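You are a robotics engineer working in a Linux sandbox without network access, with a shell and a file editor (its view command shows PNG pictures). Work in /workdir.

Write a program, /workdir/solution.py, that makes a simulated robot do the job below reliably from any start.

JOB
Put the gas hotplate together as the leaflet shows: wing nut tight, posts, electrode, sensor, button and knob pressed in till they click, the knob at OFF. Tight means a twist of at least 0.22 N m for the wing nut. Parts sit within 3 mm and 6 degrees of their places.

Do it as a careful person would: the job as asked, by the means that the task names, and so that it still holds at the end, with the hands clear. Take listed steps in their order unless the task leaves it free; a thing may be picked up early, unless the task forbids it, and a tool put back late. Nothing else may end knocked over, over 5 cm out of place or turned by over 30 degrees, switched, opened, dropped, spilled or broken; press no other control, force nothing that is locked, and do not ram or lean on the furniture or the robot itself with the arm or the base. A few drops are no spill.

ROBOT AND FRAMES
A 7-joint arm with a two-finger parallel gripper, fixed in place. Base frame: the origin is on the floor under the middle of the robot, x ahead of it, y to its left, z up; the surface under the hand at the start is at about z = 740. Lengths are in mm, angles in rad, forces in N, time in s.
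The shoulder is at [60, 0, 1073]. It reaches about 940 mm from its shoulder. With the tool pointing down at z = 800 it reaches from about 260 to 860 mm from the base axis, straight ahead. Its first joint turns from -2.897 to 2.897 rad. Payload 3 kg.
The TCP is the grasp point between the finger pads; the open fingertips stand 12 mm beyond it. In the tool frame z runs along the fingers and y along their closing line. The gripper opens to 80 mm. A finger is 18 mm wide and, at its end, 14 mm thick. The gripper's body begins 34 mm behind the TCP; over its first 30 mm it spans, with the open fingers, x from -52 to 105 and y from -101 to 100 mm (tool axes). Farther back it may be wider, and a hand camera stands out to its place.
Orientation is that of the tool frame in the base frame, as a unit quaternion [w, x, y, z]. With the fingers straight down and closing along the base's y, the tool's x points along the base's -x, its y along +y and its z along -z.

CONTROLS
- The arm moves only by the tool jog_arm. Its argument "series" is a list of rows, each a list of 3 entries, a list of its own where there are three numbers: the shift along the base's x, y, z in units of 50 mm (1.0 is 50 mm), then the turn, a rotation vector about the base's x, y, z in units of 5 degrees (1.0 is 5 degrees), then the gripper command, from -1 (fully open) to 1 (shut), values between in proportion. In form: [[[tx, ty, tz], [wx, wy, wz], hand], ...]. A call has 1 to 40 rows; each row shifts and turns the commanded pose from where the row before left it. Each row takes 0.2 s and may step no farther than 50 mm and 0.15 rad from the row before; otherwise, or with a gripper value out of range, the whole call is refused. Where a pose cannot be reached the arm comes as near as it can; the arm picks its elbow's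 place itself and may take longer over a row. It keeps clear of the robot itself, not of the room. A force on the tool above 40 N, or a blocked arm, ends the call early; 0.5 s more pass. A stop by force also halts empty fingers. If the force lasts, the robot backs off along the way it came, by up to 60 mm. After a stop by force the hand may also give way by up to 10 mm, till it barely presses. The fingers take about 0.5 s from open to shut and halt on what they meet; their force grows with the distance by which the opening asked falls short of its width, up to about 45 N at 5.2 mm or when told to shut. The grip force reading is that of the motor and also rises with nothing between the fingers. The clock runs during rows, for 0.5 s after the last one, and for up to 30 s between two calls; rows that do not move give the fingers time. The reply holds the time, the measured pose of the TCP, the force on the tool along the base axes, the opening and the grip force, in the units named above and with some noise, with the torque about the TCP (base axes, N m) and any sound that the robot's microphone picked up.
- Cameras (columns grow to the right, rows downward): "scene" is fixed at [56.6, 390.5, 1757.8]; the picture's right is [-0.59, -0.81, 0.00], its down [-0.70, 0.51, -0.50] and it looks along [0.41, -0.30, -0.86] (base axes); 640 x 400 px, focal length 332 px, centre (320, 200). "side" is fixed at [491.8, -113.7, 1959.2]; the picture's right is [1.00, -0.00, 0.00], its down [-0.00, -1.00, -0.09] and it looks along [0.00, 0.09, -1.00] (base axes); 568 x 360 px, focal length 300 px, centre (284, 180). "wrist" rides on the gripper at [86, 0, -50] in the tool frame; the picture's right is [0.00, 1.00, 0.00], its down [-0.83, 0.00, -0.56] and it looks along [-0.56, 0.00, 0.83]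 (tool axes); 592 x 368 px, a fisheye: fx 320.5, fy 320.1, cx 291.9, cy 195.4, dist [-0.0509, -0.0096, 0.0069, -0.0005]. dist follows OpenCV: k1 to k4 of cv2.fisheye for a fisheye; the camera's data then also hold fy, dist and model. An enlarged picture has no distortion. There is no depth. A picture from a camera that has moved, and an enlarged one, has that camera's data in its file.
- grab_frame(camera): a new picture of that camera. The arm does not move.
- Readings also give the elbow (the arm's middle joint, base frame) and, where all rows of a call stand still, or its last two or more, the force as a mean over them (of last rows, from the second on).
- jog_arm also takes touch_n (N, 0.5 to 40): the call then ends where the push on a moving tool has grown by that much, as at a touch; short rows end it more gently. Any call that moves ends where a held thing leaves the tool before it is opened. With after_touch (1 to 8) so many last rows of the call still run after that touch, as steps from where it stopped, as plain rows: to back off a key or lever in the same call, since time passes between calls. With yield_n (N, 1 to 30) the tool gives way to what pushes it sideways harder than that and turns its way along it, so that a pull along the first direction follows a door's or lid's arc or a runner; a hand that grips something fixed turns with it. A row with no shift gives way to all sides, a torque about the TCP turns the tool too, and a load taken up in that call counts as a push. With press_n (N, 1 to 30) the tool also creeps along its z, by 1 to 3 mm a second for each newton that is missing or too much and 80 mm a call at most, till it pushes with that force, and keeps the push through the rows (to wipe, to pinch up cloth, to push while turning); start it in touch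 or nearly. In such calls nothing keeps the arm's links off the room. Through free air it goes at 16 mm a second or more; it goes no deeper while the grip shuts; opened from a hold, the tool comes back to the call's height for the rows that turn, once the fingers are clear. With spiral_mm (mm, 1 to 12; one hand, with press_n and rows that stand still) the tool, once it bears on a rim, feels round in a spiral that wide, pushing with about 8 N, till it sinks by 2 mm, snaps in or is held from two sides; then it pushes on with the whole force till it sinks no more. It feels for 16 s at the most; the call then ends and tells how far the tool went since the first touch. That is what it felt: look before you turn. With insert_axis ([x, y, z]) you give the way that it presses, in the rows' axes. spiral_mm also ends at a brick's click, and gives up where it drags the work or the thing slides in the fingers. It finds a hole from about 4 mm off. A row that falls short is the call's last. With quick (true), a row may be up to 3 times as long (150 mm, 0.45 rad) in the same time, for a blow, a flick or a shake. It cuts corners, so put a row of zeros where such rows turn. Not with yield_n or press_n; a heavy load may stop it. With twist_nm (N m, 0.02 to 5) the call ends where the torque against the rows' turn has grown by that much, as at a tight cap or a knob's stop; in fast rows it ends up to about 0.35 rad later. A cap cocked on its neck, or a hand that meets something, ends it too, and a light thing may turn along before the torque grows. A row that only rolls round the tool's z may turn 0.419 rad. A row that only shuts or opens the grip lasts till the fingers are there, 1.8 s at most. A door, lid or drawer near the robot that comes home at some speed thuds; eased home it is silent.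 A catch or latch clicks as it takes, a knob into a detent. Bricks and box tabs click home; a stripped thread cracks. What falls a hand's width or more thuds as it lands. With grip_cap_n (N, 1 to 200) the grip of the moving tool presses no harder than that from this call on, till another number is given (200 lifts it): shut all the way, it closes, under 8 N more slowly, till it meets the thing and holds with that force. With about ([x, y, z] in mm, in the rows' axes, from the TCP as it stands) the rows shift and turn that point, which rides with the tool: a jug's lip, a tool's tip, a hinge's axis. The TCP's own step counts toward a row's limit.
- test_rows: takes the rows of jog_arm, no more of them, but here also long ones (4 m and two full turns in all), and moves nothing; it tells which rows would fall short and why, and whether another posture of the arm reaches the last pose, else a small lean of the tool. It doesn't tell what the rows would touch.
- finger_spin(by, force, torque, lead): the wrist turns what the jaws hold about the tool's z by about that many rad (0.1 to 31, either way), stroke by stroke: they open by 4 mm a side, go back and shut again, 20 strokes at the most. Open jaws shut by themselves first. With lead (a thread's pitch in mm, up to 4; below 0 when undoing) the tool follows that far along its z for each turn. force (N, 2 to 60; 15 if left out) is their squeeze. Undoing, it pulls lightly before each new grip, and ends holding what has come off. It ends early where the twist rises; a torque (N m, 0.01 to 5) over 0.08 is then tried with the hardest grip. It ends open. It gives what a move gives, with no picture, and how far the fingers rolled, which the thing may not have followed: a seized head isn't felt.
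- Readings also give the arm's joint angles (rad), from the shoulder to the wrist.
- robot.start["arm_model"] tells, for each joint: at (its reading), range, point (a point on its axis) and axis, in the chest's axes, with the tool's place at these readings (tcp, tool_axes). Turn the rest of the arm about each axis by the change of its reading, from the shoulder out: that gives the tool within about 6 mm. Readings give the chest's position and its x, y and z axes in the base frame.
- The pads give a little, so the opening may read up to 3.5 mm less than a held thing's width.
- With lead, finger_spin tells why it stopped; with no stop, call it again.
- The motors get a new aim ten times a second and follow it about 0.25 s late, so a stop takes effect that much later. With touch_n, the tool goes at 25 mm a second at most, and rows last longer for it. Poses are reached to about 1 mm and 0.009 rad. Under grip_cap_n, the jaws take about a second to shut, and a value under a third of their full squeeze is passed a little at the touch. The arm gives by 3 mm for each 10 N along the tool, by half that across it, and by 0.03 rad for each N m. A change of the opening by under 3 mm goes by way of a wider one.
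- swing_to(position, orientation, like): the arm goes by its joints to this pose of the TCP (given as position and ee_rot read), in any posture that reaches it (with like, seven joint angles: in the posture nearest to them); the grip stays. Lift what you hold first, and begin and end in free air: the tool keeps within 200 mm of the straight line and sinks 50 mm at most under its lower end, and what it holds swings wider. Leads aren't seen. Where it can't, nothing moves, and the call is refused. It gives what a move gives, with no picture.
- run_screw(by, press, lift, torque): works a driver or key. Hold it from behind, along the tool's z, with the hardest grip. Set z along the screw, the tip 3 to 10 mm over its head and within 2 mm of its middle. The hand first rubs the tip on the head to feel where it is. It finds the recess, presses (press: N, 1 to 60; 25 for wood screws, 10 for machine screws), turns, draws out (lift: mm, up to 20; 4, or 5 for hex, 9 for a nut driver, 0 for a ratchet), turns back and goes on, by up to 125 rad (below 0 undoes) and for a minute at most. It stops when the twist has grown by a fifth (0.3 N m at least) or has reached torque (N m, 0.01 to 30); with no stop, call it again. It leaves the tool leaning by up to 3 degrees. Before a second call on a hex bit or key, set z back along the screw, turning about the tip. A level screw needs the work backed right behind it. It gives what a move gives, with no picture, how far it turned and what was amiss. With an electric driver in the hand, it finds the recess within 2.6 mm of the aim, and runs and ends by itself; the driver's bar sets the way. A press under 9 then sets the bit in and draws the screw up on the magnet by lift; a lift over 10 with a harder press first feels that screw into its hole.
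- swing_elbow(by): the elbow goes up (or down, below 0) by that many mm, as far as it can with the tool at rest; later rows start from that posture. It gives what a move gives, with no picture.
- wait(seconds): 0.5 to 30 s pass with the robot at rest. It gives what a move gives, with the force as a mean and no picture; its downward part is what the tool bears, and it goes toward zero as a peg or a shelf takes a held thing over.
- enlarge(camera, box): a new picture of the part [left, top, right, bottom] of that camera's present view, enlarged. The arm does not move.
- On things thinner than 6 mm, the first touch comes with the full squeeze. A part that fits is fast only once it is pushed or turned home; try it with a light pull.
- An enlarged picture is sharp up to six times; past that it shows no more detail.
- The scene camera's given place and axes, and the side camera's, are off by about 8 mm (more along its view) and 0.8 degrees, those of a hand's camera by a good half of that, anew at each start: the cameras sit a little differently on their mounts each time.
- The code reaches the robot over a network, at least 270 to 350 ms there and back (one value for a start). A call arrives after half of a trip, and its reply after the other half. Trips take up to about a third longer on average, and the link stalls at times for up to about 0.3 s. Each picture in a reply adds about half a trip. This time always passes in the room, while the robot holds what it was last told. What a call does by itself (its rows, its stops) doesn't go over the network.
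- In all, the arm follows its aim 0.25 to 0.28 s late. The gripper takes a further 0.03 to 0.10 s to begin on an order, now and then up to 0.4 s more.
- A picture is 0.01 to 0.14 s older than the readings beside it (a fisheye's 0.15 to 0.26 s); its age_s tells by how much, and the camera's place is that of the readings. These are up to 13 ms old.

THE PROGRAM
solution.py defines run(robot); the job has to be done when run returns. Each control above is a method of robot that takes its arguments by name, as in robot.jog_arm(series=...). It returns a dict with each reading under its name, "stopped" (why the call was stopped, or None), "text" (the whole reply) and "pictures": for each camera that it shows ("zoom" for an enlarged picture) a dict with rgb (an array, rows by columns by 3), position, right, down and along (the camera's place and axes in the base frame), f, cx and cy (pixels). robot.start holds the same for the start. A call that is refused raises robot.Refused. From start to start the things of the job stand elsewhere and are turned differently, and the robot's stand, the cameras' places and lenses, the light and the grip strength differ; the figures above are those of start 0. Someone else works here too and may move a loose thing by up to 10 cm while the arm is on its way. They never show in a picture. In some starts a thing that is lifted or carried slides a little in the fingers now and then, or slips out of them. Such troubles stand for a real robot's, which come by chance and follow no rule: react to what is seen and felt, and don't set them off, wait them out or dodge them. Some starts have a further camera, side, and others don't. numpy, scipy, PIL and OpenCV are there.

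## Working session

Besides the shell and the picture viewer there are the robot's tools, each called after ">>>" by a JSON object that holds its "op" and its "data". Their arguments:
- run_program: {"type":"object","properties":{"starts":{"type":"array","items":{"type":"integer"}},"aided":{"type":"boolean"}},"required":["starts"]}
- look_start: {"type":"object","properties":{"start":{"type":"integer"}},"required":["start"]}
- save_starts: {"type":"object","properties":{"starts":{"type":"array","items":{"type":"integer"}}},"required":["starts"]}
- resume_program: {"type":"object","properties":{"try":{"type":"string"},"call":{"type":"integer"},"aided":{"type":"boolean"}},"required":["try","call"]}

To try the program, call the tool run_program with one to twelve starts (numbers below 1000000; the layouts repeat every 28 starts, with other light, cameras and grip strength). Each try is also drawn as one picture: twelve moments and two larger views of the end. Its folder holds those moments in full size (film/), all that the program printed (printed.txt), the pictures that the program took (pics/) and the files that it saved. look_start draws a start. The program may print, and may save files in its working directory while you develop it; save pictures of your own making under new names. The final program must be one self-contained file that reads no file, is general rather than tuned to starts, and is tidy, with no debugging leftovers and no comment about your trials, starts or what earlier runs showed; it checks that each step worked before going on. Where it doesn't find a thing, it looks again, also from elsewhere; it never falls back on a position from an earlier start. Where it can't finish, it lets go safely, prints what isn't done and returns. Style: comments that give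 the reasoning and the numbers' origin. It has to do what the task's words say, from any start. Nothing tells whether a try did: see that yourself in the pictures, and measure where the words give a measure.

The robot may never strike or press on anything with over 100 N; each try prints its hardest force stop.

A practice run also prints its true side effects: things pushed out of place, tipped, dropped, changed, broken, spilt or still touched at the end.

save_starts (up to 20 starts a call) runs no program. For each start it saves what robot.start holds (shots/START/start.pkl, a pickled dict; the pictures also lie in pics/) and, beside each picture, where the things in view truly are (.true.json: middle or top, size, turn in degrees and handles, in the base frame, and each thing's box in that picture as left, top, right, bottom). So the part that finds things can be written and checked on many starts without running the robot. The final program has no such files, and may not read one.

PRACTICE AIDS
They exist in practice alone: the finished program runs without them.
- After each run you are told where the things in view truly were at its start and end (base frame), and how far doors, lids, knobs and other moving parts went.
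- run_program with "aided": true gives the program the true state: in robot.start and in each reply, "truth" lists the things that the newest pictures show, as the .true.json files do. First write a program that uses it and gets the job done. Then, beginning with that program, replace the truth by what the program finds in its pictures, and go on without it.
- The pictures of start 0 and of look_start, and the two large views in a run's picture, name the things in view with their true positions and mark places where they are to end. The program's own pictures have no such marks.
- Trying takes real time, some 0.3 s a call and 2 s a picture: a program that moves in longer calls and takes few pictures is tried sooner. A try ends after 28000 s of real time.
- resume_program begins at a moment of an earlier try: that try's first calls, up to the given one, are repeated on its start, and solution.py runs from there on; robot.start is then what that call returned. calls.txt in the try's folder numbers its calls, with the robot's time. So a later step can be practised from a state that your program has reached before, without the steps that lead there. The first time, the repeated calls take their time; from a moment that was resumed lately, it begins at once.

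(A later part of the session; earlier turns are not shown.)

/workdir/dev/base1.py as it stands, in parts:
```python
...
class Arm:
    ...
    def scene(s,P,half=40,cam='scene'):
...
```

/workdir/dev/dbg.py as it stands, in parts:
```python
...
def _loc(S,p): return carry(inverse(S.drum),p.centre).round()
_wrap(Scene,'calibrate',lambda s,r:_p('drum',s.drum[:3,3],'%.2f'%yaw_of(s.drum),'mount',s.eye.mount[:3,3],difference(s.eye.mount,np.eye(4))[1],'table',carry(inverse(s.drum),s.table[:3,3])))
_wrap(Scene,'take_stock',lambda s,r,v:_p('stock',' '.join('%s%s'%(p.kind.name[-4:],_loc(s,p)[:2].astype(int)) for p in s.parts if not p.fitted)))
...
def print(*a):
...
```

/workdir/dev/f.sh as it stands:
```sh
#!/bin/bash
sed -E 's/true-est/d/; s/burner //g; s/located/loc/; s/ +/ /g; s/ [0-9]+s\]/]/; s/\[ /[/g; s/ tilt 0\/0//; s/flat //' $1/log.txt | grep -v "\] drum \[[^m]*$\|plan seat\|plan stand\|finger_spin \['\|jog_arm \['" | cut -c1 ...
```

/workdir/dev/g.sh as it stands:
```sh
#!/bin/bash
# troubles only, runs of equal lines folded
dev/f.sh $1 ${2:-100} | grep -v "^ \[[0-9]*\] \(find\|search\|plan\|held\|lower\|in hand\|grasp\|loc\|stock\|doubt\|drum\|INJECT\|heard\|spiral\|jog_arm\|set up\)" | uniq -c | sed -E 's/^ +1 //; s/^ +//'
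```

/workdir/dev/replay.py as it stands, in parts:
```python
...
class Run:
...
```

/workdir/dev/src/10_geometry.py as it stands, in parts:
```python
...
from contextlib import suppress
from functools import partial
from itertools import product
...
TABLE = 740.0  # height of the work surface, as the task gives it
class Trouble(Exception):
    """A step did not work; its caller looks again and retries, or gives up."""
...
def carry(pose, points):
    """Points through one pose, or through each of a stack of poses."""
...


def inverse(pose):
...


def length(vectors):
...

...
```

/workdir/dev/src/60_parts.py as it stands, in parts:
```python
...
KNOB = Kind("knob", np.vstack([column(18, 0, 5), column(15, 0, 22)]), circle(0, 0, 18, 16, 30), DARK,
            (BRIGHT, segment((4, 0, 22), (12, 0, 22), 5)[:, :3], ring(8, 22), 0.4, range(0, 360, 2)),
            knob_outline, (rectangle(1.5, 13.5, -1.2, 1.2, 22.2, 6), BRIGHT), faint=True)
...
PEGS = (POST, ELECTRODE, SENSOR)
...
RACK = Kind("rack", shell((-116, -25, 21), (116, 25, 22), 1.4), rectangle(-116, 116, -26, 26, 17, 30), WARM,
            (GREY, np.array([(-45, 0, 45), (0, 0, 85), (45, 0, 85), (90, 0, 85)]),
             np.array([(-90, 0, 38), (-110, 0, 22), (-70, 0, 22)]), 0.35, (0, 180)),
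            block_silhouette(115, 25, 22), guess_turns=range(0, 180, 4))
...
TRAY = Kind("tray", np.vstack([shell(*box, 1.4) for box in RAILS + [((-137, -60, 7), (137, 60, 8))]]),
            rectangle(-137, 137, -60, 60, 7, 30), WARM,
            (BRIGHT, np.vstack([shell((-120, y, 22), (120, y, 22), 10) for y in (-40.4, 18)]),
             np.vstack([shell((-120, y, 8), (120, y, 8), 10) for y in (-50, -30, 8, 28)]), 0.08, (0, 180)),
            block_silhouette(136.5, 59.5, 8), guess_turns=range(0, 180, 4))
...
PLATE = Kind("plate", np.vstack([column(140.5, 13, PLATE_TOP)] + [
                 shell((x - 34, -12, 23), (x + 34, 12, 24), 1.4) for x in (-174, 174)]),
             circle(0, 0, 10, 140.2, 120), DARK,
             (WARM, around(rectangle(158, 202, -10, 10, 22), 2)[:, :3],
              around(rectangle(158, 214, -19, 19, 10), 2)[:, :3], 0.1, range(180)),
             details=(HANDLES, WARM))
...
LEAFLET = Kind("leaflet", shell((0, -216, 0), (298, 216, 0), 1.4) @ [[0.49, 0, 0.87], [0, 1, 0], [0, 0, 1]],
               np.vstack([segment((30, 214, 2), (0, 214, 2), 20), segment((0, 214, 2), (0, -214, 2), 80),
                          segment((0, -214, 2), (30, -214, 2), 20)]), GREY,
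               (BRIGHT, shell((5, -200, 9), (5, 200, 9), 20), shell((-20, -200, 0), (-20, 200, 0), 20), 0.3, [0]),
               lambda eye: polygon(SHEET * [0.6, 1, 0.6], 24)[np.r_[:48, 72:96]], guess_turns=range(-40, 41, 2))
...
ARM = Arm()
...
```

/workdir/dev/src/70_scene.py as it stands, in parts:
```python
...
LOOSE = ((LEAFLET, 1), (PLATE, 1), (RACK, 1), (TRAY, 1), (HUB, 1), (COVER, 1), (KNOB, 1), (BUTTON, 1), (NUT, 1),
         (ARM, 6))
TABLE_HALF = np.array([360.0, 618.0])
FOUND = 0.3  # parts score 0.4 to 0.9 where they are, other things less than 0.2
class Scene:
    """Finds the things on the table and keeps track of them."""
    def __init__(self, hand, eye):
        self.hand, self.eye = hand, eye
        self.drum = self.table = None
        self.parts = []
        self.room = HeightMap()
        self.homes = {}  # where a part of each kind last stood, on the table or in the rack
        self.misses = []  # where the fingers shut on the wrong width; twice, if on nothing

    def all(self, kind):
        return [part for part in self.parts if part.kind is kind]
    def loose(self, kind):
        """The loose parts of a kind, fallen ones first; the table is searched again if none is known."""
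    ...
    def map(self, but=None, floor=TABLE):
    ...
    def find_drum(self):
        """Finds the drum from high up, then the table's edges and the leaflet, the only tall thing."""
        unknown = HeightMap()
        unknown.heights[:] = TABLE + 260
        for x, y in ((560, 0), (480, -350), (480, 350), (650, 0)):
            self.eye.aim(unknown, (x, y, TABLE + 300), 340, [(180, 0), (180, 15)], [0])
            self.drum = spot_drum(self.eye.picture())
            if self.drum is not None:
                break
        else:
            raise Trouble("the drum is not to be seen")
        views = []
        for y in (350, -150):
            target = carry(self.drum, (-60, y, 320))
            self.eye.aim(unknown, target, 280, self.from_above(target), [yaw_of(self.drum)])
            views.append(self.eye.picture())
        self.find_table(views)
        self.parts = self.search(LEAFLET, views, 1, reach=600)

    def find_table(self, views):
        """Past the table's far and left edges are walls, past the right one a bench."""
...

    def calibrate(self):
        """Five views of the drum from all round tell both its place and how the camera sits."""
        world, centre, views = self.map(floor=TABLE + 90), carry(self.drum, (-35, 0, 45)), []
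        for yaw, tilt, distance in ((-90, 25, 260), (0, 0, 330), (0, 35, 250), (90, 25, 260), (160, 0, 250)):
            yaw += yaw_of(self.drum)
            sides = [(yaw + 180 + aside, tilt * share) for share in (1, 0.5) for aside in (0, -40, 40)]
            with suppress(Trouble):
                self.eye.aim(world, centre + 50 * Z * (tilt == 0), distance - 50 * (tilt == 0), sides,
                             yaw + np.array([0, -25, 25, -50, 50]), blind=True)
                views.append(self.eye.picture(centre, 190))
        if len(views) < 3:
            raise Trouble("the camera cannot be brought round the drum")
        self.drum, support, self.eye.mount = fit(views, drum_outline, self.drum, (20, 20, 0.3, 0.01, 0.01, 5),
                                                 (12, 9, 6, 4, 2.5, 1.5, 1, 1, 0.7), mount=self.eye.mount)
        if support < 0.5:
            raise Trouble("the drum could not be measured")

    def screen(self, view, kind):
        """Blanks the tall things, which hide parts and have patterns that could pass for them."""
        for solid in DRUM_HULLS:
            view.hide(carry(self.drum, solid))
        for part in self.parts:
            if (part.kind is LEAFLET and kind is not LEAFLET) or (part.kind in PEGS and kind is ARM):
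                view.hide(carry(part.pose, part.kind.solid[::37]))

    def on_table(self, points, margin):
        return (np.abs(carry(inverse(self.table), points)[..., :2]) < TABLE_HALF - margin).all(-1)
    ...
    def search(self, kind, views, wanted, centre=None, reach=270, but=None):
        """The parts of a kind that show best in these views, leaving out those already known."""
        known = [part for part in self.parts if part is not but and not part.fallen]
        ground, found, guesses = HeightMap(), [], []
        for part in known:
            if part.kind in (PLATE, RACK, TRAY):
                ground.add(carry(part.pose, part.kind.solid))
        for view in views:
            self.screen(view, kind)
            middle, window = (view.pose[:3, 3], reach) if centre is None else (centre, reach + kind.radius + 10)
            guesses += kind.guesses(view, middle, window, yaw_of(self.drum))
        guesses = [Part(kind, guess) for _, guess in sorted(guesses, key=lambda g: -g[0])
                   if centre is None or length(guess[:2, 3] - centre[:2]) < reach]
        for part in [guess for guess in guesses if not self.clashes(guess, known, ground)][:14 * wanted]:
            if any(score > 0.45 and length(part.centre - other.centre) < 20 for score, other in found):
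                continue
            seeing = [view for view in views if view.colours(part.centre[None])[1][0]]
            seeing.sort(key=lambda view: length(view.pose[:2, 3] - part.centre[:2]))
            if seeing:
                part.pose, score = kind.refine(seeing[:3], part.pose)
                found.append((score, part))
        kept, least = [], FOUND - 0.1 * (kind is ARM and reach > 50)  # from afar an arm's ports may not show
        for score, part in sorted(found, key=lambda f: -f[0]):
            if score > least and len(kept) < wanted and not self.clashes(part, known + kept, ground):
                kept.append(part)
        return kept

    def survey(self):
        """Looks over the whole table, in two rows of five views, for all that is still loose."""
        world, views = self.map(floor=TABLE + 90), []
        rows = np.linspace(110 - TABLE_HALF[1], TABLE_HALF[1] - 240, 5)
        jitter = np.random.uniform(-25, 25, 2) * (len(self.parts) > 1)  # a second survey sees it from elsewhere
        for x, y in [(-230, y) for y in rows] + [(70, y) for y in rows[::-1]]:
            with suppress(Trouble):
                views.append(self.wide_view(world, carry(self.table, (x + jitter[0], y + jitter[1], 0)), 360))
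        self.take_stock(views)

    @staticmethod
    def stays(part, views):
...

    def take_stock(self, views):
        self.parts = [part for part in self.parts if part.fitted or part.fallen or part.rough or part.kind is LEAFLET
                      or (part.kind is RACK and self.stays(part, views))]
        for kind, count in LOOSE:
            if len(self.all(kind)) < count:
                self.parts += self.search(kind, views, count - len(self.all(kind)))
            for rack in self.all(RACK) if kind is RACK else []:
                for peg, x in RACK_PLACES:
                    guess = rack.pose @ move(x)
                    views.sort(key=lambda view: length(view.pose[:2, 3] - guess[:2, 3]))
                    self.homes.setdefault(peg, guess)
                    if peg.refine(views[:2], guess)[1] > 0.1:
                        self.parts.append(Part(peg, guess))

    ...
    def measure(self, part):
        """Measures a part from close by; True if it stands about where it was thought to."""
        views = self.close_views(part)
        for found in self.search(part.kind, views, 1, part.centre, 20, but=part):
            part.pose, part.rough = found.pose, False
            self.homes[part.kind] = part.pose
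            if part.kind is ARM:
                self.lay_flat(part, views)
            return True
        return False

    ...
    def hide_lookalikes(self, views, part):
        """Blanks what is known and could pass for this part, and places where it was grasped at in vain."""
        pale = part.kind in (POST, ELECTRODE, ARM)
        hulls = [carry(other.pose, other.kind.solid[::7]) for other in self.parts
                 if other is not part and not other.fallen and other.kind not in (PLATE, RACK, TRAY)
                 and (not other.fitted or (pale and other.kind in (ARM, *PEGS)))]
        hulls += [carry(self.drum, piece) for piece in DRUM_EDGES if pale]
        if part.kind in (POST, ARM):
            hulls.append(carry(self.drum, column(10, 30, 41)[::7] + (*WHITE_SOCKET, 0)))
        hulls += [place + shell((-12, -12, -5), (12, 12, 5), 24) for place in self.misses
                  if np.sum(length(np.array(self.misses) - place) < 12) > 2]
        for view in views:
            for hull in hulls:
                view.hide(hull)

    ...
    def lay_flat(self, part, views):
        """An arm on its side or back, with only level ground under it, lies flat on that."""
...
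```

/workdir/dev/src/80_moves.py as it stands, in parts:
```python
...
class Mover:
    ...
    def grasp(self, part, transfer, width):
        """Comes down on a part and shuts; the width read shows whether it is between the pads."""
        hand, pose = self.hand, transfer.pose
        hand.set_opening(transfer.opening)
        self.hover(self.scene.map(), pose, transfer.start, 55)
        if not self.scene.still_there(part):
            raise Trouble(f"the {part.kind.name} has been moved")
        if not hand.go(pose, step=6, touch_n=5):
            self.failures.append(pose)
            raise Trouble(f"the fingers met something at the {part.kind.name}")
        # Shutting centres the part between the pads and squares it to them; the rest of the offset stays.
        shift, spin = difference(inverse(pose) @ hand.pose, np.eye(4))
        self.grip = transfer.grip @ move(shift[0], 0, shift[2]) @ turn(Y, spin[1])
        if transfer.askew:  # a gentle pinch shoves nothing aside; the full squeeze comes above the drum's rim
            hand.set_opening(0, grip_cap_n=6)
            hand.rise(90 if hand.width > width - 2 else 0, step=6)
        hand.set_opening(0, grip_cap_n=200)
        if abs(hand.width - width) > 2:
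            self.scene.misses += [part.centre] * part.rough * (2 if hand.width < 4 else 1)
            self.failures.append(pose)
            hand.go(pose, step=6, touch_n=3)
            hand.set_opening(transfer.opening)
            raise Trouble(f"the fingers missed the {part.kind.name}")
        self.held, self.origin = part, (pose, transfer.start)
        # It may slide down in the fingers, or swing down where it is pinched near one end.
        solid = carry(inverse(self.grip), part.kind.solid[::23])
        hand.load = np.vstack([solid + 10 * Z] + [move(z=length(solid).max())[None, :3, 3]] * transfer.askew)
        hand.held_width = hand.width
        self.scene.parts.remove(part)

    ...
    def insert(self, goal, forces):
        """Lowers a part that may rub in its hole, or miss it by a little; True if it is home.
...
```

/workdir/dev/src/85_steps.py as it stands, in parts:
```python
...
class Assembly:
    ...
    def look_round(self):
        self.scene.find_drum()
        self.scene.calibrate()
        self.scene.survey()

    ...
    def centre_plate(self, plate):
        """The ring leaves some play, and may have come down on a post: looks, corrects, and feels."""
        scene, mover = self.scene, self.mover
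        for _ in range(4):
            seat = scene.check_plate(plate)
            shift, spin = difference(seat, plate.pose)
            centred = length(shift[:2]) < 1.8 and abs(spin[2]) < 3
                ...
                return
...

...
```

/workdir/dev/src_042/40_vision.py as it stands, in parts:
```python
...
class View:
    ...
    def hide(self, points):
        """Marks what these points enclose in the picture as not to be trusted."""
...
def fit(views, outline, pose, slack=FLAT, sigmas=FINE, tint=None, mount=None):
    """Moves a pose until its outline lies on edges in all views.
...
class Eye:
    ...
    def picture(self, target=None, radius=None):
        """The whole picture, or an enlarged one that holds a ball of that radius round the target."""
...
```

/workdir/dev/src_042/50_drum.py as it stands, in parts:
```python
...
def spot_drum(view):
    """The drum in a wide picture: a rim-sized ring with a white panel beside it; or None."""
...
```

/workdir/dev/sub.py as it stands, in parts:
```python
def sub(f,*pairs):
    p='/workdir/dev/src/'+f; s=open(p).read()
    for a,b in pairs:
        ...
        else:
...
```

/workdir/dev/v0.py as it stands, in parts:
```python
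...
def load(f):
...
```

```bash
cd /workdir; cat > /tmp/p.py <<'E'
import sys; sys.path.insert(0,'/workdir/dev')
from sub import sub
sub('70_scene.py',
('''        """Finds the drum from high up, then the table's edges and the leaflet, the only tall thing."""''',
'''        """From high up, finds the drum, the table's edges and the leaflet, the only tall thing; returns the views."""'''),
('''            self.drum = spot_drum(self.eye.picture())
''','''            views = [self.eye.picture()]
            self.drum = spot_drum(views[0])
'''),
('''        views = []
        for y in (350, -150):''','''        for y in (350, -150):'''),
('''        self.find_table(views)
        self.parts = self.search(LEAFLET, views, 1, reach=600)
''','''        self.find_table(views[1:])
        self.parts = self.search(LEAFLET, views[1:], 1, reach=600)
        return views
'''),
('''    def calibrate(self):
        """Five views of the drum from all round tell both its place and how the camera sits."""
        world, centre, views = self.map(floor=TABLE + 90), carry(self.drum, (-35, 0, 45)), []
''','''    def calibrate(self, high_views):
        """Five views of the drum from all round tell both its place and how the camera sits.

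        Only the high views, which have the drum off their middle, tell the drum's turn from the camera's roll.
        """
        world, centre, views = self.map(floor=TABLE + 90), carry(self.drum, (-35, 0, 45)), []
'''),
('''        self.drum, support, self.eye.mount = fit(views, drum_outline, self.drum, (20, 20, 0.3, 0.01, 0.01, 5),
                                                 (12, 9, 6, 4, 2.5, 1.5, 1, 1, 0.7), mount=self.eye.mount)
''','''        self.drum, support, self.eye.mount = fit(
            views + high_views, drum_outline, self.drum, (20, 20, 0.3, 0.01, 0.01, 5),
            (12, 9, 6, 4, 2.5, 2.5, 1.5, 1, 1, 0.7), mount=self.eye.mount)
'''),
('''    def screen(self, view, kind):
        """Blanks the tall things, which hide parts and have patterns that could pass for them."""
''','''    def screened(self, view, kind):
        """The view without the tall things, which hide parts and have patterns that could pass for them."""
        view = copy(view)
        view.open = view.open.copy()
'''),
('''                view.hide(carry(part.pose, part.kind.solid[::37]))
''','''                view.hide(carry(part.pose, part.kind.solid[::37]))
        return view
'''),
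('''        for view in views:
            self.screen(view, kind)
''','''        views = [self.screened(view, kind) for view in views]
        for view in views:
'''),
('''                self.lay_flat(part, views)''','''                self.lay_flat(part, [self.screened(view, ARM) for view in views])'''))
sub('10_geometry.py',('from functools','from copy import copy\nfrom functools'))
sub('85_steps.py',('''        self.scene.find_drum()
        self.scene.calibrate()
''','''        self.scene.calibrate(self.scene.find_drum())
'''))
E
python3 /tmp/p.py; sed -i "s/_wrap(Scene,'calibrate',lambda s,r:/_wrap(Scene,'calibrate',lambda s,r,v:/" dev/dbg.py
cat > dev/surv.py <<'E'
exec(open('/workdir/dev/replay.py').read())
def scene_for(drum,table,Hi):
    S=Scene(None,None); S.drum,S.table=drum,table; S.parts=S.search(LEAFLET,Hi[1:],1,reach=600); return S
def recal(V,rest,drum,mount):
    d,sp,m=fit(V,drum_outline,drum,(20,20,.3,.01,.01,5),(4,2.5,1.5,1,1,.7,.7),mount=mount)
    for v in rest: v.pose=v.nominal@m
    return d,m
def surveys(which=None):
    SC=pickle.load(open('/workdir/dev/sc2.pkl','rb'))
    for run in sorted(glob.glob('/workdir/runs/04[3-9]_start*')+glob.glob('/workdir/runs/05*_start*')):
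        name=run.split('start')[1]
        if which and name not in which or not glob.glob(run+'/pics/*') or not glob.glob(run+'/log.txt'): continue
        R=Run(run); k=int([l for l in R.log if 'mount' in l][0].split('[')[1].split()[0]); A=R.views(1,k)
        R.drum,R.mount=recal(A,[],R.drum,R.mount)
        for l in R.log:
            if '] stock' in l:
                e=int(l.split('[')[1].split()[0]); W=[R.view(n) for n in [n for n in R.files if n<=e][-10:]]
                yield name+':%d'%e,scene_for(R.drum,R.table,A[:3]),[v for v in W if 'dist' in v.lens],A[:3]
    for n in (0,1,2,3,5,7,9,10):
        if which and str(n) not in which: continue
        L=load(n); d,m=recal(L['cal']+L['high'],L['survey'],L['drum'],L['mount'])
        yield str(n),scene_for(d,SC[n]['table'],L['high']),L['survey'],L['high']
E
cat > /tmp/b4.py <<'E'
exec(open('/workdir/dev/surv.py').read())
for name,S,W,Hi in surveys():
    out=[]
    for kind in (RACK,TRAY,KNOB):
        log=[]; old=kind.refine
        def r(v,g,*a): 
            p,s=old(v,g,*a); log.append((s,p,fit(v,kind.outline,p,[.01]*6,[.7],kind.tint)[1])); return p,s
        kind.refine=r; F=S.search(kind,W,1); del kind.refine
        log.sort(key=lambda f:-f[0])
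        o=[l[0] for l in log if length(l[1][:3,3]-log[0][1][:3,3])>20]
        out.append('%s %d %s'%(kind.name,len(log),'%.2f(%.2f) %s nx %.2f'%(log[0][0],log[0][2],carry(inverse(S.drum),log[0][1][:3,3])[:2].round().astype(int),max(o+[0])) if log else ''))
    print(name,' | '.join(out))
E
python3 /tmp/b4.py
```

```text
18:37 rack 12 0.66(0.66) [ -10 -339] nx 0.27 | tray 12 0.66(0.66) [  30 -236] nx 0.32 | knob 12 0.82(0.80) [-247  272] nx 0.40
19:37 rack 12 0.58(0.58) [   5 -345] nx 0.32 | tray 12 0.64(0.64) [ -21 -230] nx 0.48 | knob 13 0.68(0.69) [-225  425] nx 0.40
19:167 rack 13 0.60(0.60) [   5 -346] nx 0.26 | tray 12 0.65(0.65) [ -20 -229] nx 0.39 | knob 13 0.71(0.68) [-225  426] nx 0.18
19:240 rack 12 0.60(0.60) [   5 -345] nx 0.26 | tray 13 0.60(0.60) [ -21 -230] nx 0.35 | knob 12 0.77(0.77) [-225  426] nx 0.15
19:301 rack 13 0.58(0.58) [   5 -346] nx 0.32 | tray 13 0.65(0.65) [ -21 -230] nx 0.35 | knob 13 0.71(0.72) [-226  425] nx 0.14
19:431 rack 13 0.56(0.56) [ -52 -451] nx 0.27 | tray 12 0.62(0.62) [ -21 -230] nx 0.41 | knob 13 0.70(0.68) [-225  426] nx 0.23
19:465 rack 12 0.57(0.56) [ -52 -452] nx 0.19 | tray 12 0.63(0.63) [ -21 -230] nx 0.37 | knob 12 0.71(0.67) [-225  426] nx 0.18
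19:498 rack 12 0.58(0.58) [ -52 -451] nx 0.32 | tray 13 0.61(0.61) [ -21 -230] nx 0.35 | knob 12 0.76(0.74) [-225  426] nx 0.15
19:536 rack 12 0.59(0.59) [ -52 -450] nx 0.33 | tray 13 0.58(0.58) [ -21 -230] nx 0.36 | knob 13 0.77(0.75) [-225  426] nx 0.12
20:35 rack 12 0.62(0.62) [ -56 -396] nx 0.15 | tray 13 0.60(0.60) [ -35 -218] nx 0.39 | knob 13 0.82(0.81) [-213  388] nx 0.36
21:36 rack 12 0.50(0.50) [ -12 -347] nx 0.24 | tray 12 0.61(0.61) [ -20 -229] nx 0.32 | knob 12 0.77(0.71) [-167  425] nx 0.31
0 rack 11 0.53(0.53) [ -54 -335] nx 0.07 | tray 11 0.49(0.49) [ -25 -210] nx 0.32 | knob 13 0.68(0.63) [-200  435] nx 0.36
1 rack 11 0.58(0.58) [ -42 -400] nx 0.09 | tray 11 0.52(0.52) [ -20 -244] nx 0.37 | knob 12 0.72(0.72) [-217  427] nx 0.40
2 rack 11 0.70(0.70) [  -5 -375] nx 0.20 | tray 11 0.60(0.60) [   6 -237] nx 0.34 | knob 13 0.84(0.83) [-231  377] nx 0.35
3 rack 11 0.55(0.54) [ -22 -345] nx 0.01 | tray 10 0.52(0.52) [ -30 -232] nx 0.37 | knob 13 0.73(0.73) [-225  377] nx 0.38
5 rack 12 0.52(0.52) [ -27 -390] nx 0.18 | tray 11 0.46(0.45) [ -16 -231] nx 0.35 | knob 13 0.73(0.68) [-238  497] nx 0.30
7 rack 12 0.66(0.66) [   4 -372] nx 0.18 | tray 12 0.58(0.58) [ -20 -229] nx 0.33 | knob 12 0.81(0.79) [-212  401] nx 0.43
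9 rack 12 0.57(0.57) [ -30 -334] nx 0.32 | tray 12 0.61(0.61) [ -46 -222] nx 0.27 | knob 13 0.81(0.79) [-244  388] nx 0.35
10 rack 11 0.58(0.58) [  -5 -346] nx 0.17 | tray 11 0.58(0.58) [ -22 -225] nx 0.27 | knob 13 0.78(0.79) [-244  445] nx 0.40
```

```bash
cd /workdir; cat > /tmp/p.py <<'E'
import sys; sys.path.insert(0,'/workdir/dev')
from sub import sub
sub('70_scene.py',
('''        self.misses = []  # where the fingers shut on the wrong width; twice, if on nothing
''','''        self.misses = []  # where the fingers shut on the wrong width; twice, if on nothing
        self.bumps = 0  # how often they met something unforeseen since the last survey
'''),
('''        self.take_stock(views)
''','''        self.take_stock(views)
        self.bumps = 0
'''),
('''    def take_stock(self, views):
''','''    def take_stock(self, views):
        """Finds the loose things anew; a large one that does not show stays on the map as an obstacle."""
        large = [part for part in self.parts if part.kind in LARGE]
'''),
('''                self.parts += self.search(kind, views, count - len(self.all(kind)))
''','''                self.parts += (self.search(kind, views, count - len(self.all(kind)))
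                               or [part for part in large if part.kind is kind])
'''),
('''            if part.kind in (PLATE, RACK, TRAY):''','''            if part.kind in LARGE:'''),
('''other.kind not in (PLATE, RACK, TRAY)''','''other.kind not in LARGE'''),
('''TABLE_HALF = ''','''LARGE = (PLATE, RACK, TRAY)  # other things may lie on these
TABLE_HALF = '''),
('''        for _ in range(4):
            part = min(self.loose(kind)''','''        if self.bumps > 1:
            self.survey()
        for _ in range(4):
            part = min(self.loose(kind)'''),
('''        self.parts = self.search(LEAFLET, views[1:], 1, reach=600)
''','''        self.parts = self.search(LEAFLET, views[1:], 1, reach=600) or self.search(LEAFLET, views[:1], 1, reach=600)
'''))
sub('80_moves.py',('''            self.failures.append(pose)
            raise Trouble(f"the fingers met''','''            self.failures.append(pose)
            self.scene.bumps += 1
            raise Trouble(f"the fingers met'''))
sub('85_steps.py',('''        self.scene.calibrate(self.scene.find_drum())
        self.scene.survey()
''','''        """What has not been seen cannot be avoided, so the table is looked over again while anything is missing."""
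        scene = self.scene
        scene.calibrate(scene.find_drum())
        for _ in range(3):
            scene.survey()
            if all(scene.all(kind) for kind in (*dict(LOOSE), *PEGS)):
                break
'''))
E
python3 /tmp/p.py; dev/build.sh dev/dbg.py
```

```text
(no output)
```

>>> {"op": "run_program", "data": {"starts": [19,22,23,15]}}

```text
start 19: the program ran to its end; ended at 1562 s after 720 calls; force stops 0; side effects: none; picture: runs/044_start19/film.png
truly, at the start (base frame, mm): gas hotplate drum middle [627.0, -90.0, 784.0], turned -90.0 degrees; burner hub middle [449.0, 148.0, 754.0], turned 55.0 degrees; burner arm middle [456.0, -340.0, 747.0], turned 124.0 degrees; burner arm middle [547.0, -342.0, 762.0], turned 82.0 degrees; burner arm middle [748.0, -286.0, 755.0], turned -179.0 degrees; burner arm middle [847.0, -368.0, 747.0], turned -87.0 degrees; burner arm middle [860.0, -257.0, 747.0], turned -68.0 degrees; burner arm middle [665.0, -496.0, 747.0], turned 166.0 degrees; burner cover middle [449.0, 498.0, 745.0], turned 44.0 degrees; crepe plate middle [714.0, 371.0, 752.0], turned -91.0 degrees; wing nut middle [465.0, 251.0, 749.0], turned 24.0 degrees; plate post middle [670.0, -436.0, 788.0], turned -89.0 degrees; plate post middle [715.0, -435.0, 788.0], turned -89.0 degrees; plate post middle [760.0, -434.0, 788.0], turned -89.0 degrees; spark electrode middle [625.0, -436.0, 776.0], turned -89.0 degrees; flame sensor middle [580.0, -437.0, 776.0], turned -89.0 degrees
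truly, at the end (base frame, mm): gas hotplate drum middle [626.0, -90.0, 784.0], turned -90.0 degrees; burner hub middle [665.0, -90.0, 776.0], turned 30.0 degrees; burner arm middle [610.0, -58.0, 791.0], turned 150.0 degrees; burner arm middle [666.0, -27.0, 791.0], turned 90.0 degrees; burner arm middle [664.0, -153.0, 791.0], turned -90.0 degrees; burner arm middle [720.0, -59.0, 791.0], turned 30.0 degrees; burner arm middle [719.0, -122.0, 791.0], turned -30.0 degrees; burner arm middle [610.0, -121.0, 791.0], turned -150.0 degrees; burner cover middle [665.0, -89.0, 808.0], turned -168.0 degrees; crepe plate middle [714.0, 371.0, 752.0], turned -91.0 degrees; wing nut middle [665.0, -90.0, 823.0], turned -68.0 degrees; plate post middle [783.0, -90.0, 802.0], turned -104.0 degrees; plate post middle [715.0, -435.0, 788.0], turned -89.0 degrees; plate post middle [760.0, -434.0, 788.0], turned -89.0 degrees; spark electrode middle [593.0, -90.0, 796.0], turned -165.0 degrees; gas knob middle [440.0, 336.0, 751.0], turned 138.0 degrees
['!!! OVER BUDGET'] drops 0 troubles 2    [720 1561s] end cpu 133 mem 309

start 22: the program ran to its end; ended at 1414 s after 582 calls; force stops 2, the hardest at 40 N; side effects: gas post1 is still touched; picture: runs/044_start22/film.png
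truly, at the start (base frame, mm): gas hotplate drum middle [344.0, -401.0, 784.0], turned -135.0 degrees; burner hub middle [494.0, -251.0, 754.0], turned -95.0 degrees; burner arm middle [207.0, -231.0, 747.0], turned 32.0 degrees; burner arm middle [148.0, -530.0, 762.0], turned -135.0 degrees; burner arm middle [-12.0, -664.0, 747.0], turned -87.0 degrees; burner arm middle [88.0, -364.0, 747.0], turned -171.0 degrees; burner arm middle [19.0, -473.0, 747.0], turned 93.0 degrees; burner arm middle [340.0, -666.0, 751.0], turned 51.0 degrees; burner cover middle [567.0, 85.0, 745.0], turned 122.0 degrees; crepe plate middle [637.0, -157.0, 752.0], turned -133.0 degrees; wing nut middle [403.0, -96.0, 749.0], turned -135.0 degrees; plate post middle [139.0, -662.0, 788.0], turned -136.0 degrees; plate post middle [170.0, -694.0, 788.0], turned -136.0 degrees; plate post middle [202.0, -726.0, 788.0], turned -136.0 degrees; spark electrode middle [107.0, -630.0, 776.0], turned -136.0 degrees; flame sensor middle [76.0, -597.0, 776.0], turned -136.0 degrees
truly, at the end (base frame, mm): gas hotplate drum middle [344.0, -401.0, 784.0], turned -135.0 degrees; burner hub middle [371.0, -428.0, 776.0], turned -136.0 degrees; burner arm middle [355.0, -366.0, 791.0], turned 105.0 degrees; burner arm middle [387.0, -488.0, 791.0], turned -75.0 degrees; burner arm middle [432.0, -445.0, 791.0], turned -15.0 degrees; burner arm middle [326.0, -472.0, 791.0], turned -135.0 degrees; burner arm middle [311.0, -411.0, 791.0], turned 165.0 degrees; burner arm middle [417.0, -383.0, 791.0], turned 45.0 degrees; burner cover middle [371.0, -428.0, 808.0], turned -154.0 degrees; crepe plate middle [637.0, -157.0, 752.0], turned -133.0 degrees; wing nut middle [371.0, -428.0, 823.0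], turned 102.0 degrees; plate post middle [139.0, -662.0, 788.0], turned -136.0 degrees; plate post middle [170.0, -694.0, 788.0], turned -136.0 degrees; plate post middle [202.0, -726.0, 788.0], turned -136.0 degrees; spark electrode middle [320.0, -377.0, 796.0], turned 164.0 degrees; flame sensor middle [353.0, -497.0, 796.0], turned -61.0 degrees
['!!! OVER BUDGET'] drops 0 troubles 4    [582 1413s] end cpu 117 mem 293

start 23: the program ran to its end; ended at 295 s after 108 calls; force stops 0; side effects: none; picture: runs/044_start23/film.png
truly, at the start (base frame, mm): gas hotplate drum middle [566.0, -106.0, 784.0], turned -88.0 degrees; burner hub middle [340.0, 121.0, 754.0], turned 66.0 degrees; burner arm middle [598.0, -355.0, 762.0], turned -136.0 degrees; burner arm middle [334.0, -280.0, 747.0], turned 107.0 degrees; burner arm middle [742.0, -307.0, 747.0], turned -23.0 degrees; burner arm middle [358.0, -376.0, 747.0], turned 31.0 degrees; burner arm middle [606.0, -525.0, 747.0], turned 26.0 degrees; burner arm middle [743.0, -418.0, 747.0], turned 96.0 degrees; burner cover middle [367.0, 433.0, 745.0], turned -174.0 degrees; crepe plate middle [577.0, 294.0, 752.0], turned -94.0 degrees; wing nut middle [336.0, 265.0, 749.0], turned -13.0 degrees; plate post middle [587.0, -444.0, 788.0], turned -90.0 degrees; plate post middle [632.0, -443.0, 788.0], turned -90.0 degrees; plate post middle [677.0, -443.0, 788.0], turned -90.0 degrees; spark electrode middle [542.0, -444.0, 776.0], turned -90.0 degrees; flame sensor middle [497.0, -444.0, 776.0], turned -90.0 degrees
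truly, at the end (base frame, mm): gas hotplate drum middle [566.0, -106.0, 784.0], turned -88.0 degrees; burner hub middle [340.0, 121.0, 754.0], turned 66.0 degrees; burner arm middle [598.0, -355.0, 762.0], turned -136.0 degrees; burner arm middle [334.0, -280.0, 747.0], turned 107.0 degrees; burner arm middle [742.0, -307.0, 747.0], turned -23.0 degrees; burner arm middle [358.0, -376.0, 747.0], turned 31.0 degrees; burner arm middle [606.0, -525.0, 747.0], turned 26.0 degrees; burner arm middle [743.0, -418.0, 747.0], turned 96.0 degrees; burner cover middle [367.0, 433.0, 745.0], turned -174.0 degrees; crepe plate middle [577.0, 294.0, 752.0], turned -94.0 degrees; wing nut middle [336.0, 265.0, 749.0], turned -13.0 degrees; plate post middle [587.0, -444.0, 788.0], turned -90.0 degrees; plate post middle [632.0, -443.0, 788.0], turned -90.0 degrees; plate post middle [677.0, -443.0, 788.0], turned -90.0 degrees; spark electrode middle [542.0, -444.0, 776.0], turned -90.0 degrees; flame sensor middle [497.0, -444.0, 776.0], turned -90.0 degrees
['!!! GAVE UP hub', 'Not done: hub, burner arm 1, burner arm 2, burner arm 3, burner arm 4, burner arm 5, burner arm 6, cover, wing nut, electrode, sensor, post, post, post, button, knob, clicks, plate, clicks under the plate'] drops 0 troubles 13    [108 294s] end cpu 128 mem 292

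start 15: the program ran to its end; ended at 1527 s after 637 calls; force stops 0; side effects: gas plate is still touched; picture: runs/044_start15/film.png
truly, at the start (base frame, mm): gas hotplate drum middle [591.0, -55.0, 784.0], turned -89.0 degrees; burner hub middle [404.0, 171.0, 754.0], turned -105.0 degrees; burner arm middle [556.0, -450.0, 747.0], turned -24.0 degrees; burner arm middle [533.0, -266.0, 762.0], turned -90.0 degrees; burner arm middle [806.0, -250.0, 747.0], turned -9.0 degrees; burner arm middle [424.0, -418.0, 747.0], turned -169.0 degrees; burner arm middle [630.0, -280.0, 755.0], turned -163.0 degrees; burner arm middle [671.0, -229.0, 755.0], turned 7.0 degrees; burner cover middle [483.0, 492.0, 745.0], turned -78.0 degrees; crepe plate middle [606.0, 369.0, 752.0], turned -100.0 degrees; wing nut middle [381.0, 263.0, 749.0], turned -106.0 degrees; plate post middle [636.0, -386.0, 788.0], turned -95.0 degrees; plate post middle [681.0, -390.0, 788.0], turned -95.0 degrees; plate post middle [726.0, -394.0, 788.0], turned -95.0 degrees; spark electrode middle [592.0, -382.0, 776.0], turned -95.0 degrees; flame sensor middle [547.0, -378.0, 776.0], turned -95.0 degrees
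truly, at the end (base frame, mm): gas hotplate drum middle [591.0, -55.0, 784.0], turned -89.0 degrees; burner hub middle [630.0, -55.0, 776.0], turned -149.0 degrees; burner arm middle [630.0, 9.0, 791.0], turned 90.0 degrees; burner arm middle [685.0, -86.0, 791.0], turned -30.0 degrees; burner arm middle [684.0, -22.0, 791.0], turned 30.0 degrees; burner arm middle [631.0, -118.0, 791.0], turned -89.0 degrees; burner arm middle [575.0, -86.0, 791.0], turned -149.0 degrees; burner arm middle [574.0, -24.0, 791.0], turned 151.0 degrees; burner cover middle [630.0, -55.0, 808.0], turned -137.0 degrees; crepe plate middle [629.0, 26.0, 851.0], turned -90.0 degrees; plate post middle [748.0, -54.0, 802.0], turned -141.0 degrees; plate post middle [572.0, -158.0, 802.0], turned -65.0 degrees; plate post middle [570.0, 47.0, 802.0], turned 130.0 degrees; spark electrode middle [558.0, -56.0, 796.0], turned -154.0 degrees; gas knob middle [456.0, -32.0, 811.0], turned -90.0 degrees; red spark button middle [457.0, -92.0, 808.0], turned -134.0 degrees
['!!! OVER BUDGET'] drops 0 troubles 0    [637 1525s] end cpu 106 mem 280
```

```bash
cd /workdir; ps aux --sort=-%cpu | head -4 | cut -c1-150; for s in 19 22 23; do echo == $s; grep mount runs/044_start$s/log.txt; dev/g.sh runs/044_start$s 170 | grep -v ": done\|press\|plate at"; done; dev/f.sh runs/044_start23 300 | head -14;  dev/f.sh runs/044_start22 140 | sed -n '/nut: done/,$p'; ls -l --time-style=full-iso runs/044_start*/log.txt runs/044_start*/pics/003_wrist.png | cut -c30-
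```

```text
USER       PID %CPU %MEM    VSZ   RSS TTY      STAT START   TIME COMMAND
root         1  0.4  0.3  65256 13068 ?        S<Ll 12:21   0:25 /process_api --firecracker-init --addr 0.0.0.0:2024 --max-ws-buffer-size 32768 --bloc
root       451  0.3  0.0      0     0 ?        I    12:21   0:20 [kdamond.0]
== 19
   [17 26s] drum [665.3 -89.9 739.4] -0.00 mount [-3.4 -4.2 15. ] [-0.   0.2 -0.3] table [ 72.3 110.9   0.5]
arm 1: the arm has been moved
[267] drag arm cost 11.3 tilt 0 [53.5 -7.5 -0. ]
[280] drag arm cost 11.7 tilt 0 [-56.6 -72.5 0. ]
[297] drag arm cost 7.6 tilt 0 [-38.8 -37.5 0. ]
[329] drag arm cost 9.4 tilt 0 [23.8 3.3 -0. ]
[340] drag arm cost 9.3 tilt 20 [11.9 -1.7 -0. ]
[427] drag arm cost 13.3 tilt 35 [-27. 46.8 0. ]
[518] finger_spin STOPPED the twist at the wrist rose to the torque asked for
[520] nut end z 882.0
electrode: the electrode has been moved
!!! OVER BUDGET
[720] end cpu 133 mem 309
== 22
   [18 29s] drum [ 371.4 -427.7  739.5] -45.03 mount [-1.3  3.6 -4.8] [ 0.1 -0.2 -0. ] table [ 74.3 107.7   0.5]
[40] drag hub cost 5.0 tilt 0 [-22.1 9.4 0. ]
hub: the hub was hemmed in, and has been drawn clear
arm 4: the arm has been moved
arm 6: the arm cannot be brought to its seat
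[526] finger_spin STOPPED the force on the tool passed its limit at 40 N (the readings are from after the stop); the commanded pose is now the measured one
[527] finger_spin STOPPED the force on the tool passed its limit at 40 N (the readings are from after the stop); the commanded pose is now the measured one
[528] finger_spin STOPPED the twist at the wrist rose to the torque asked for
[530] nut end z 882.7
electrode: the electrode has been moved
!!! OVER BUDGET
[582] end cpu 117 mem 293
== 23
   [16 25s] drum [ 605.4 -105.   739.8] 1.61 mount [ 0.2  5.2 -2. ] [-0.1  0.2 -0.3] table [ 33.8 116.9   0.1]
12 hub: the hand has no room to take the hub
!!! GAVE UP hub
Not done: hub, arm 1, arm 2, arm 3, arm 4, arm 5, arm 6, cover, wing nut, electrode, sensor, post, post, post, button, knob, clicks, plate, clicks under the plate
[108] end cpu 128 mem 292
 [16] drum [605.4 -105. 739.8] 1.61 mount [0.2 5.2 -2. ] [-0.1 0.2 -0.3] table [33.8 116.9 0.1]
 [36] stock flet[159 368] late[-15 400] rack[-26 -339] nsor[-116 -336] rode[-71 -338] post[-26 -339] post[19 -340] post[64 -341] tray[-65 -213] hub[-258 233] over[-223 544] knob[-236 439] tton[-230 124] nut[-251 377] arm[-251 -269] arm[135 -317] arm[130 -211] arm[-271 -166] arm[-9 -425] arm[-14 -249
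survey: done
 [39] loc hub [-259. 233. 28.] 
hub: the hand has no room to take the hub
 [45] loc hub [-258. 233. 28.] 
hub: the hand has no room to take the hub
 [51] loc hub [-258. 232. 28.] 
hub: the hand has no room to take the hub
 [57] loc hub [-258. 233. 28.] 
hub: the hand has no room to take the hub
 [63] loc hub [-258. 233. 28.] 
hub: the hand has no room to take the hub
 [69] loc hub [-258. 233. 28.] 
wing nut: done
 [532] loc electrode [-43. -329. 46.] 
 [532] grasp electrode cost 4.6 tilt 10 open 38 
 [536] doubt 
electrode: the electrode has been moved
 [542] loc electrode [-44. -329. 46.] 
 [542] grasp electrode cost 4.6 tilt 10 open 38 
 [547] held w 12.1
 [553] lower 5.0 N gap 11.9 [-1.4 -0.2 1. ] w 12.1
 [554] heard: snap
 [554] jog_arm STOPPED stopped in row 7: it sank and bears again, or is held from two sides; the commanded pose is now the measured one
 [554] spiral gap 0.6
electrode: done
 [560] loc sensor [-89. -328. 41.] 
 [560] grasp sensor cost 4.5 tilt 0 open 37 
 [565] held w 10.7
 [571] heard: snap
 [571] lower 5.0 N gap 0.2 [-1. 0.4 -1.7] w 10.7
sensor: done
 [577] loc post [1. -330. 85.] 
 [577] grasp post cost 2.1 tilt 10 open 42 
!!! OVER BUDGET
 [582] end cpu 117 mem 293
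39 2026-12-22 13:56:18.185285781 +0000 runs/044_start15/log.txt
49 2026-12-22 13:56:08.927938419 +0000 runs/044_start19/log.txt
37 1970-01-01 00:00:00.000000000 +0000 runs/044_start19/pics/003_wrist.png
27 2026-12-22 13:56:10.083558514 +0000 runs/044_start22/log.txt
85 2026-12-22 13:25:25.258089234 +0000 runs/044_start23/log.txt
```

```bash
cd /workdir; dev/f.sh runs/044_start22 100 | sed -n '/arm 5: done/,/nut: done/p' | sed 's/arm //g' | awk '{printf "%s |", $0} NR%3==0{print ""}'; echo; grep "finger_spin \[" runs/044_start22/log.txt runs/044_start19/log.txt runs/044_start15/log.txt| cut -c1-420; grep -n "finger_spin" runs/044_start22/calls.txt
```

```text
5: done | [376] loc [-251. 21. 8.] roll 270 True  | [376] plan None |
 [380] loc [-251. 21. 8.] roll 270 True  | [380] plan None | [384] loc [-251. 22. 8.] roll 270 True  |
 [384] plan None | [388] loc [-251. 21. 8.] roll 270 True  | [388] plan None |
 [392] loc [-251. 21. 8.] roll 270 True  | [392] plan None | [396] loc [-251. 21. 8.] roll 270 True  |
 [396] plan None | [400] loc [-251. 22. 8.] roll 270 True  | [400] plan None |
 [404] loc [-251. 22. 8.] roll 270 True  | [404] plan None | [408] loc [-251. 22. 8.] roll 270 True  |
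 [408] plan None | [412] loc [-251. 22. 8.] roll 270 True  | [412] plan None |
 [416] loc [-251. 21. 8.] roll 270 True  | [416] plan None | [420] loc [-251. 21. 8.] roll 270 True  |
 [420] plan bed | [420] grasp cost 19.8 tilt 50 open 25 askew | [428] held w 12.2 |
 [433] lower 1.5 N gap -1.2 [-0.3 0.1 -0.5] w 12.2 |6: the cannot be brought to its seat | [445] loc [-3. 379. 22.] roll 270 True  |
 [445] grasp cost 1.2 tilt 12 open 38  | [450] held w 12.4 | [456] lower 1.5 N gap -1.2 [0.4 0.4 0.1] w 12.3 |
 [458] plan bed | [458] grasp cost 2.0 tilt 65 open 39  | [465] held w 13.0 |
 [471] lower 1.5 N gap -0.1 [-1.4 0.5 0.3] w 13.0 | [477] loc [-6. 380. 25.] roll 0 False  | [477] grasp cost 0.5 tilt 6 open 39  |
 [482] held w 13.1 | [488] lower 4.0 N gap 0.2 [-1.3 -0.3 1.3] w 13.1 |6: done |
 [494] loc cover [-225. 501. 11.]  | [494] grasp cover cost 0.5 tilt 0 open 80  | [499] held w 56.9 |
 [505] lower 4.0 N gap 1.2 [0.1 0.2 -1.9] w 56.9 | [506] lower 7.0 N gap 1.3 [-0.4 -0.2 0.1] w 56.9 |cover: done |
 [511] loc wing nut [-212. 257. 9.]  | [511] grasp wing nut cost 5.0 tilt 0 open 43  | [516] held w 16.4 |
 [522] lower 3.0 N gap 8.4 [0. 0.9 0.6] w 16.4 | [526] finger_spin STOPPED the force on the tool passed its limit at 40 N (the readings are from aft | [527] finger_spin STOPPED the force on the tool passed its limit at 40 N (the readings are from aft |
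 [528] finger_spin STOPPED the twist at the wrist rose to the torque asked for | [530] nut end z 882.7 |wing nut: done |

runs/044_start22/log.txt:   [523 1093s] finger_spin ['position: [371.4, -428.0, 831.7]', 'wrist_force: [0.1, 0.2, 1.4]', 'mean force: [0.12, -0.16, 0.15]', 'wrist_torque: [0.0, 0.01, -0.01]', 'width: 27.1', 'gripper_force: 0.0', 'fingers rolled: 19.024', 'strokes: 7']
runs/044_start22/log.txt:   [524 1154s] finger_spin ['position: [371.5, -428.0, 829.2]', 'wrist_force: [-0.4, 0.7, -0.5]', 'mean force: [-0.04, 0.0, 0.2]', 'wrist_torque: [0.01, 0.01, 0.01]', 'width: 48.1', 'gripper_force: 0.0', 'fingers rolled: 12.566', 'strokes: 5']
runs/044_start22/log.txt:   [525 1215s] finger_spin ['position: [371.3, -428.1, 826.8]', 'wrist_force: [-0.2, 0.8, 0.7]', 'mean force: [0.01, 0.06, -0.14]', 'wrist_torque: [-0.06, -0.01, 0.02]', 'width: 48.2', 'gripper_force: 0.0', 'fingers rolled: 12.566', 'strokes: 5']
runs/044_start22/log.txt:   [526 1250s] finger_spin ['position: [370.4, -427.7, 826.3]', 'wrist_force: [-0.3, -0.3, 0.4]', 'mean force: [1.14, -1.35, 2.18]', 'wrist_torque: [-0.03, -0.01, 0.0]', 'width: 42.4', 'gripper_force: 0.1', 'stops so far: 1, the hardest at 40 N', 'stopped: the force on the tool passed its limit at 40 N (the readings are from after the stop); the commanded pose is now the measured one', 'finge
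runs/044_start22/log.txt:   [527 1251s] finger_spin ['position: [370.2, -427.7, 826.3]', 'wrist_force: [-0.3, 0.4, 0.0]', 'wrist_torque: [0.0, 0.0, 0.01]', 'width: 23.2', 'gripper_force: 0.0', 'stops so far: 2, the hardest at 40 N', 'stopped: the force on the tool passed its limit at 40 N (the readings are from after the stop); the commanded pose is now the measured one', 'fingers rolled: 0.0', 'strokes: 0']
runs/044_start22/log.txt:   [528 1317s] finger_spin ['position: [371.3, -427.8, 826.9]', 'wrist_force: [1.1, 0.5, -0.7]', 'mean force: [0.13, 0.06, -0.12]', 'wrist_torque: [-0.01, -0.05, -0.02]', 'width: 48.0', 'gripper_force: 0.0', 'stops so far: 2, the hardest at 40 N', 'fingers rolled: 5.306', 'strokes: 7', 'stopped: the twist at the wrist rose to the torque asked for']
runs/044_start19/log.txt:   [516 1093s] finger_spin ['position: [664.8, -90.0, 831.8]', 'wrist_force: [-0.7, -0.5, 0.1]', 'mean force: [-0.17, 0.02, 0.05]', 'wrist_torque: [0.02, -0.02, 0.02]', 'width: 47.1', 'gripper_force: 0.1', 'fingers rolled: 14.835', 'strokes: 6']
runs/044_start19/log.txt:   [517 1161s] finger_spin ['position: [665.4, -89.4, 827.9]', 'wrist_force: [-0.6, 0.1, -0.2]', 'mean force: [0.3, 0.05, 0.12]', 'wrist_torque: [-0.02, -0.02, -0.01]', 'width: 48.0', 'gripper_force: 0.0', 'fingers rolled: 15.708', 'strokes: 5']
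runs/044_start19/log.txt:   [518 1239s] finger_spin ['position: [665.0, -90.2, 827.1]', 'wrist_force: [-0.4, 0.1, -0.1]', 'mean force: [0.08, -0.12, -0.13]', 'wrist_torque: [0.02, -0.02, 0.04]', 'width: 47.9', 'gripper_force: 0.0', 'fingers rolled: 8.796', 'strokes: 5', 'stopped: the twist at the wrist rose to the torque asked for']
runs/044_start15/log.txt:   [488 1084s] finger_spin ['position: [629.7, -55.3, 834.0]', 'wrist_force: [-0.4, 0.0, -0.2]', 'mean force: [-0.05, 0.14, -0.03]', 'wrist_torque: [0.03, 0.01, 0.01]', 'width: 47.1', 'gripper_force: 0.0', 'fingers rolled: 15.533', 'strokes: 6']
runs/044_start15/log.txt:   [489 1153s] finger_spin ['position: [630.0, -55.1, 831.7]', 'wrist_force: [-0.4, 1.1, 0.5]', 'mean force: [-0.16, -0.02, 0.05]', 'wrist_torque: [0.03, -0.03, 0.01]', 'width: 48.1', 'gripper_force: 0.1', 'fingers rolled: 15.708', 'strokes: 6']
runs/044_start15/log.txt:   [490 1232s] finger_spin ['position: [629.6, -55.2, 830.8]', 'wrist_force: [0.4, 1.1, 0.1]', 'mean force: [-0.05, -0.1, 0.38]', 'wrist_torque: [0.0, 0.01, -0.01]', 'width: 48.1', 'gripper_force: 0.1', 'fingers rolled: 14.015', 'strokes: 7']
runs/044_start15/log.txt:   [491 1244s] finger_spin ['position: [629.4, -55.1, 830.8]', 'wrist_force: [0.0, -0.5, -0.2]', 'mean force: [-0.13, 0.06, 0.13]', 'wrist_torque: [-0.01, 0.01, 0.01]', 'width: 28.0', 'gripper_force: 0.0', 'fingers rolled: 0.192', 'strokes: 2', 'stopped: the twist at the wrist rose to the torque asked for']
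523:523 1093.0 s finger_spin
524:524 1154.3 s finger_spin
525:525 1215.3 s finger_spin
526:526 1250.1 s finger_spin
527:527 1251.4 s finger_spin
528:528 1316.7 s finger_spin
```

>>> {"op": "save_starts", "data": {"starts": [14,17,22,23]}}

```text
shots/14: start.pkl, pics/000_scene.true.json, pics/000_wrist.true.json, pics/000_side.true.json
shots/17: start.pkl, pics/000_scene.true.json, pics/000_wrist.true.json, pics/000_side.true.json
shots/22: start.pkl, pics/000_scene.true.json, pics/000_wrist.true.json, pics/000_side.true.json
shots/23: start.pkl, pics/000_scene.true.json, pics/000_wrist.true.json, pics/000_side.true.json
```

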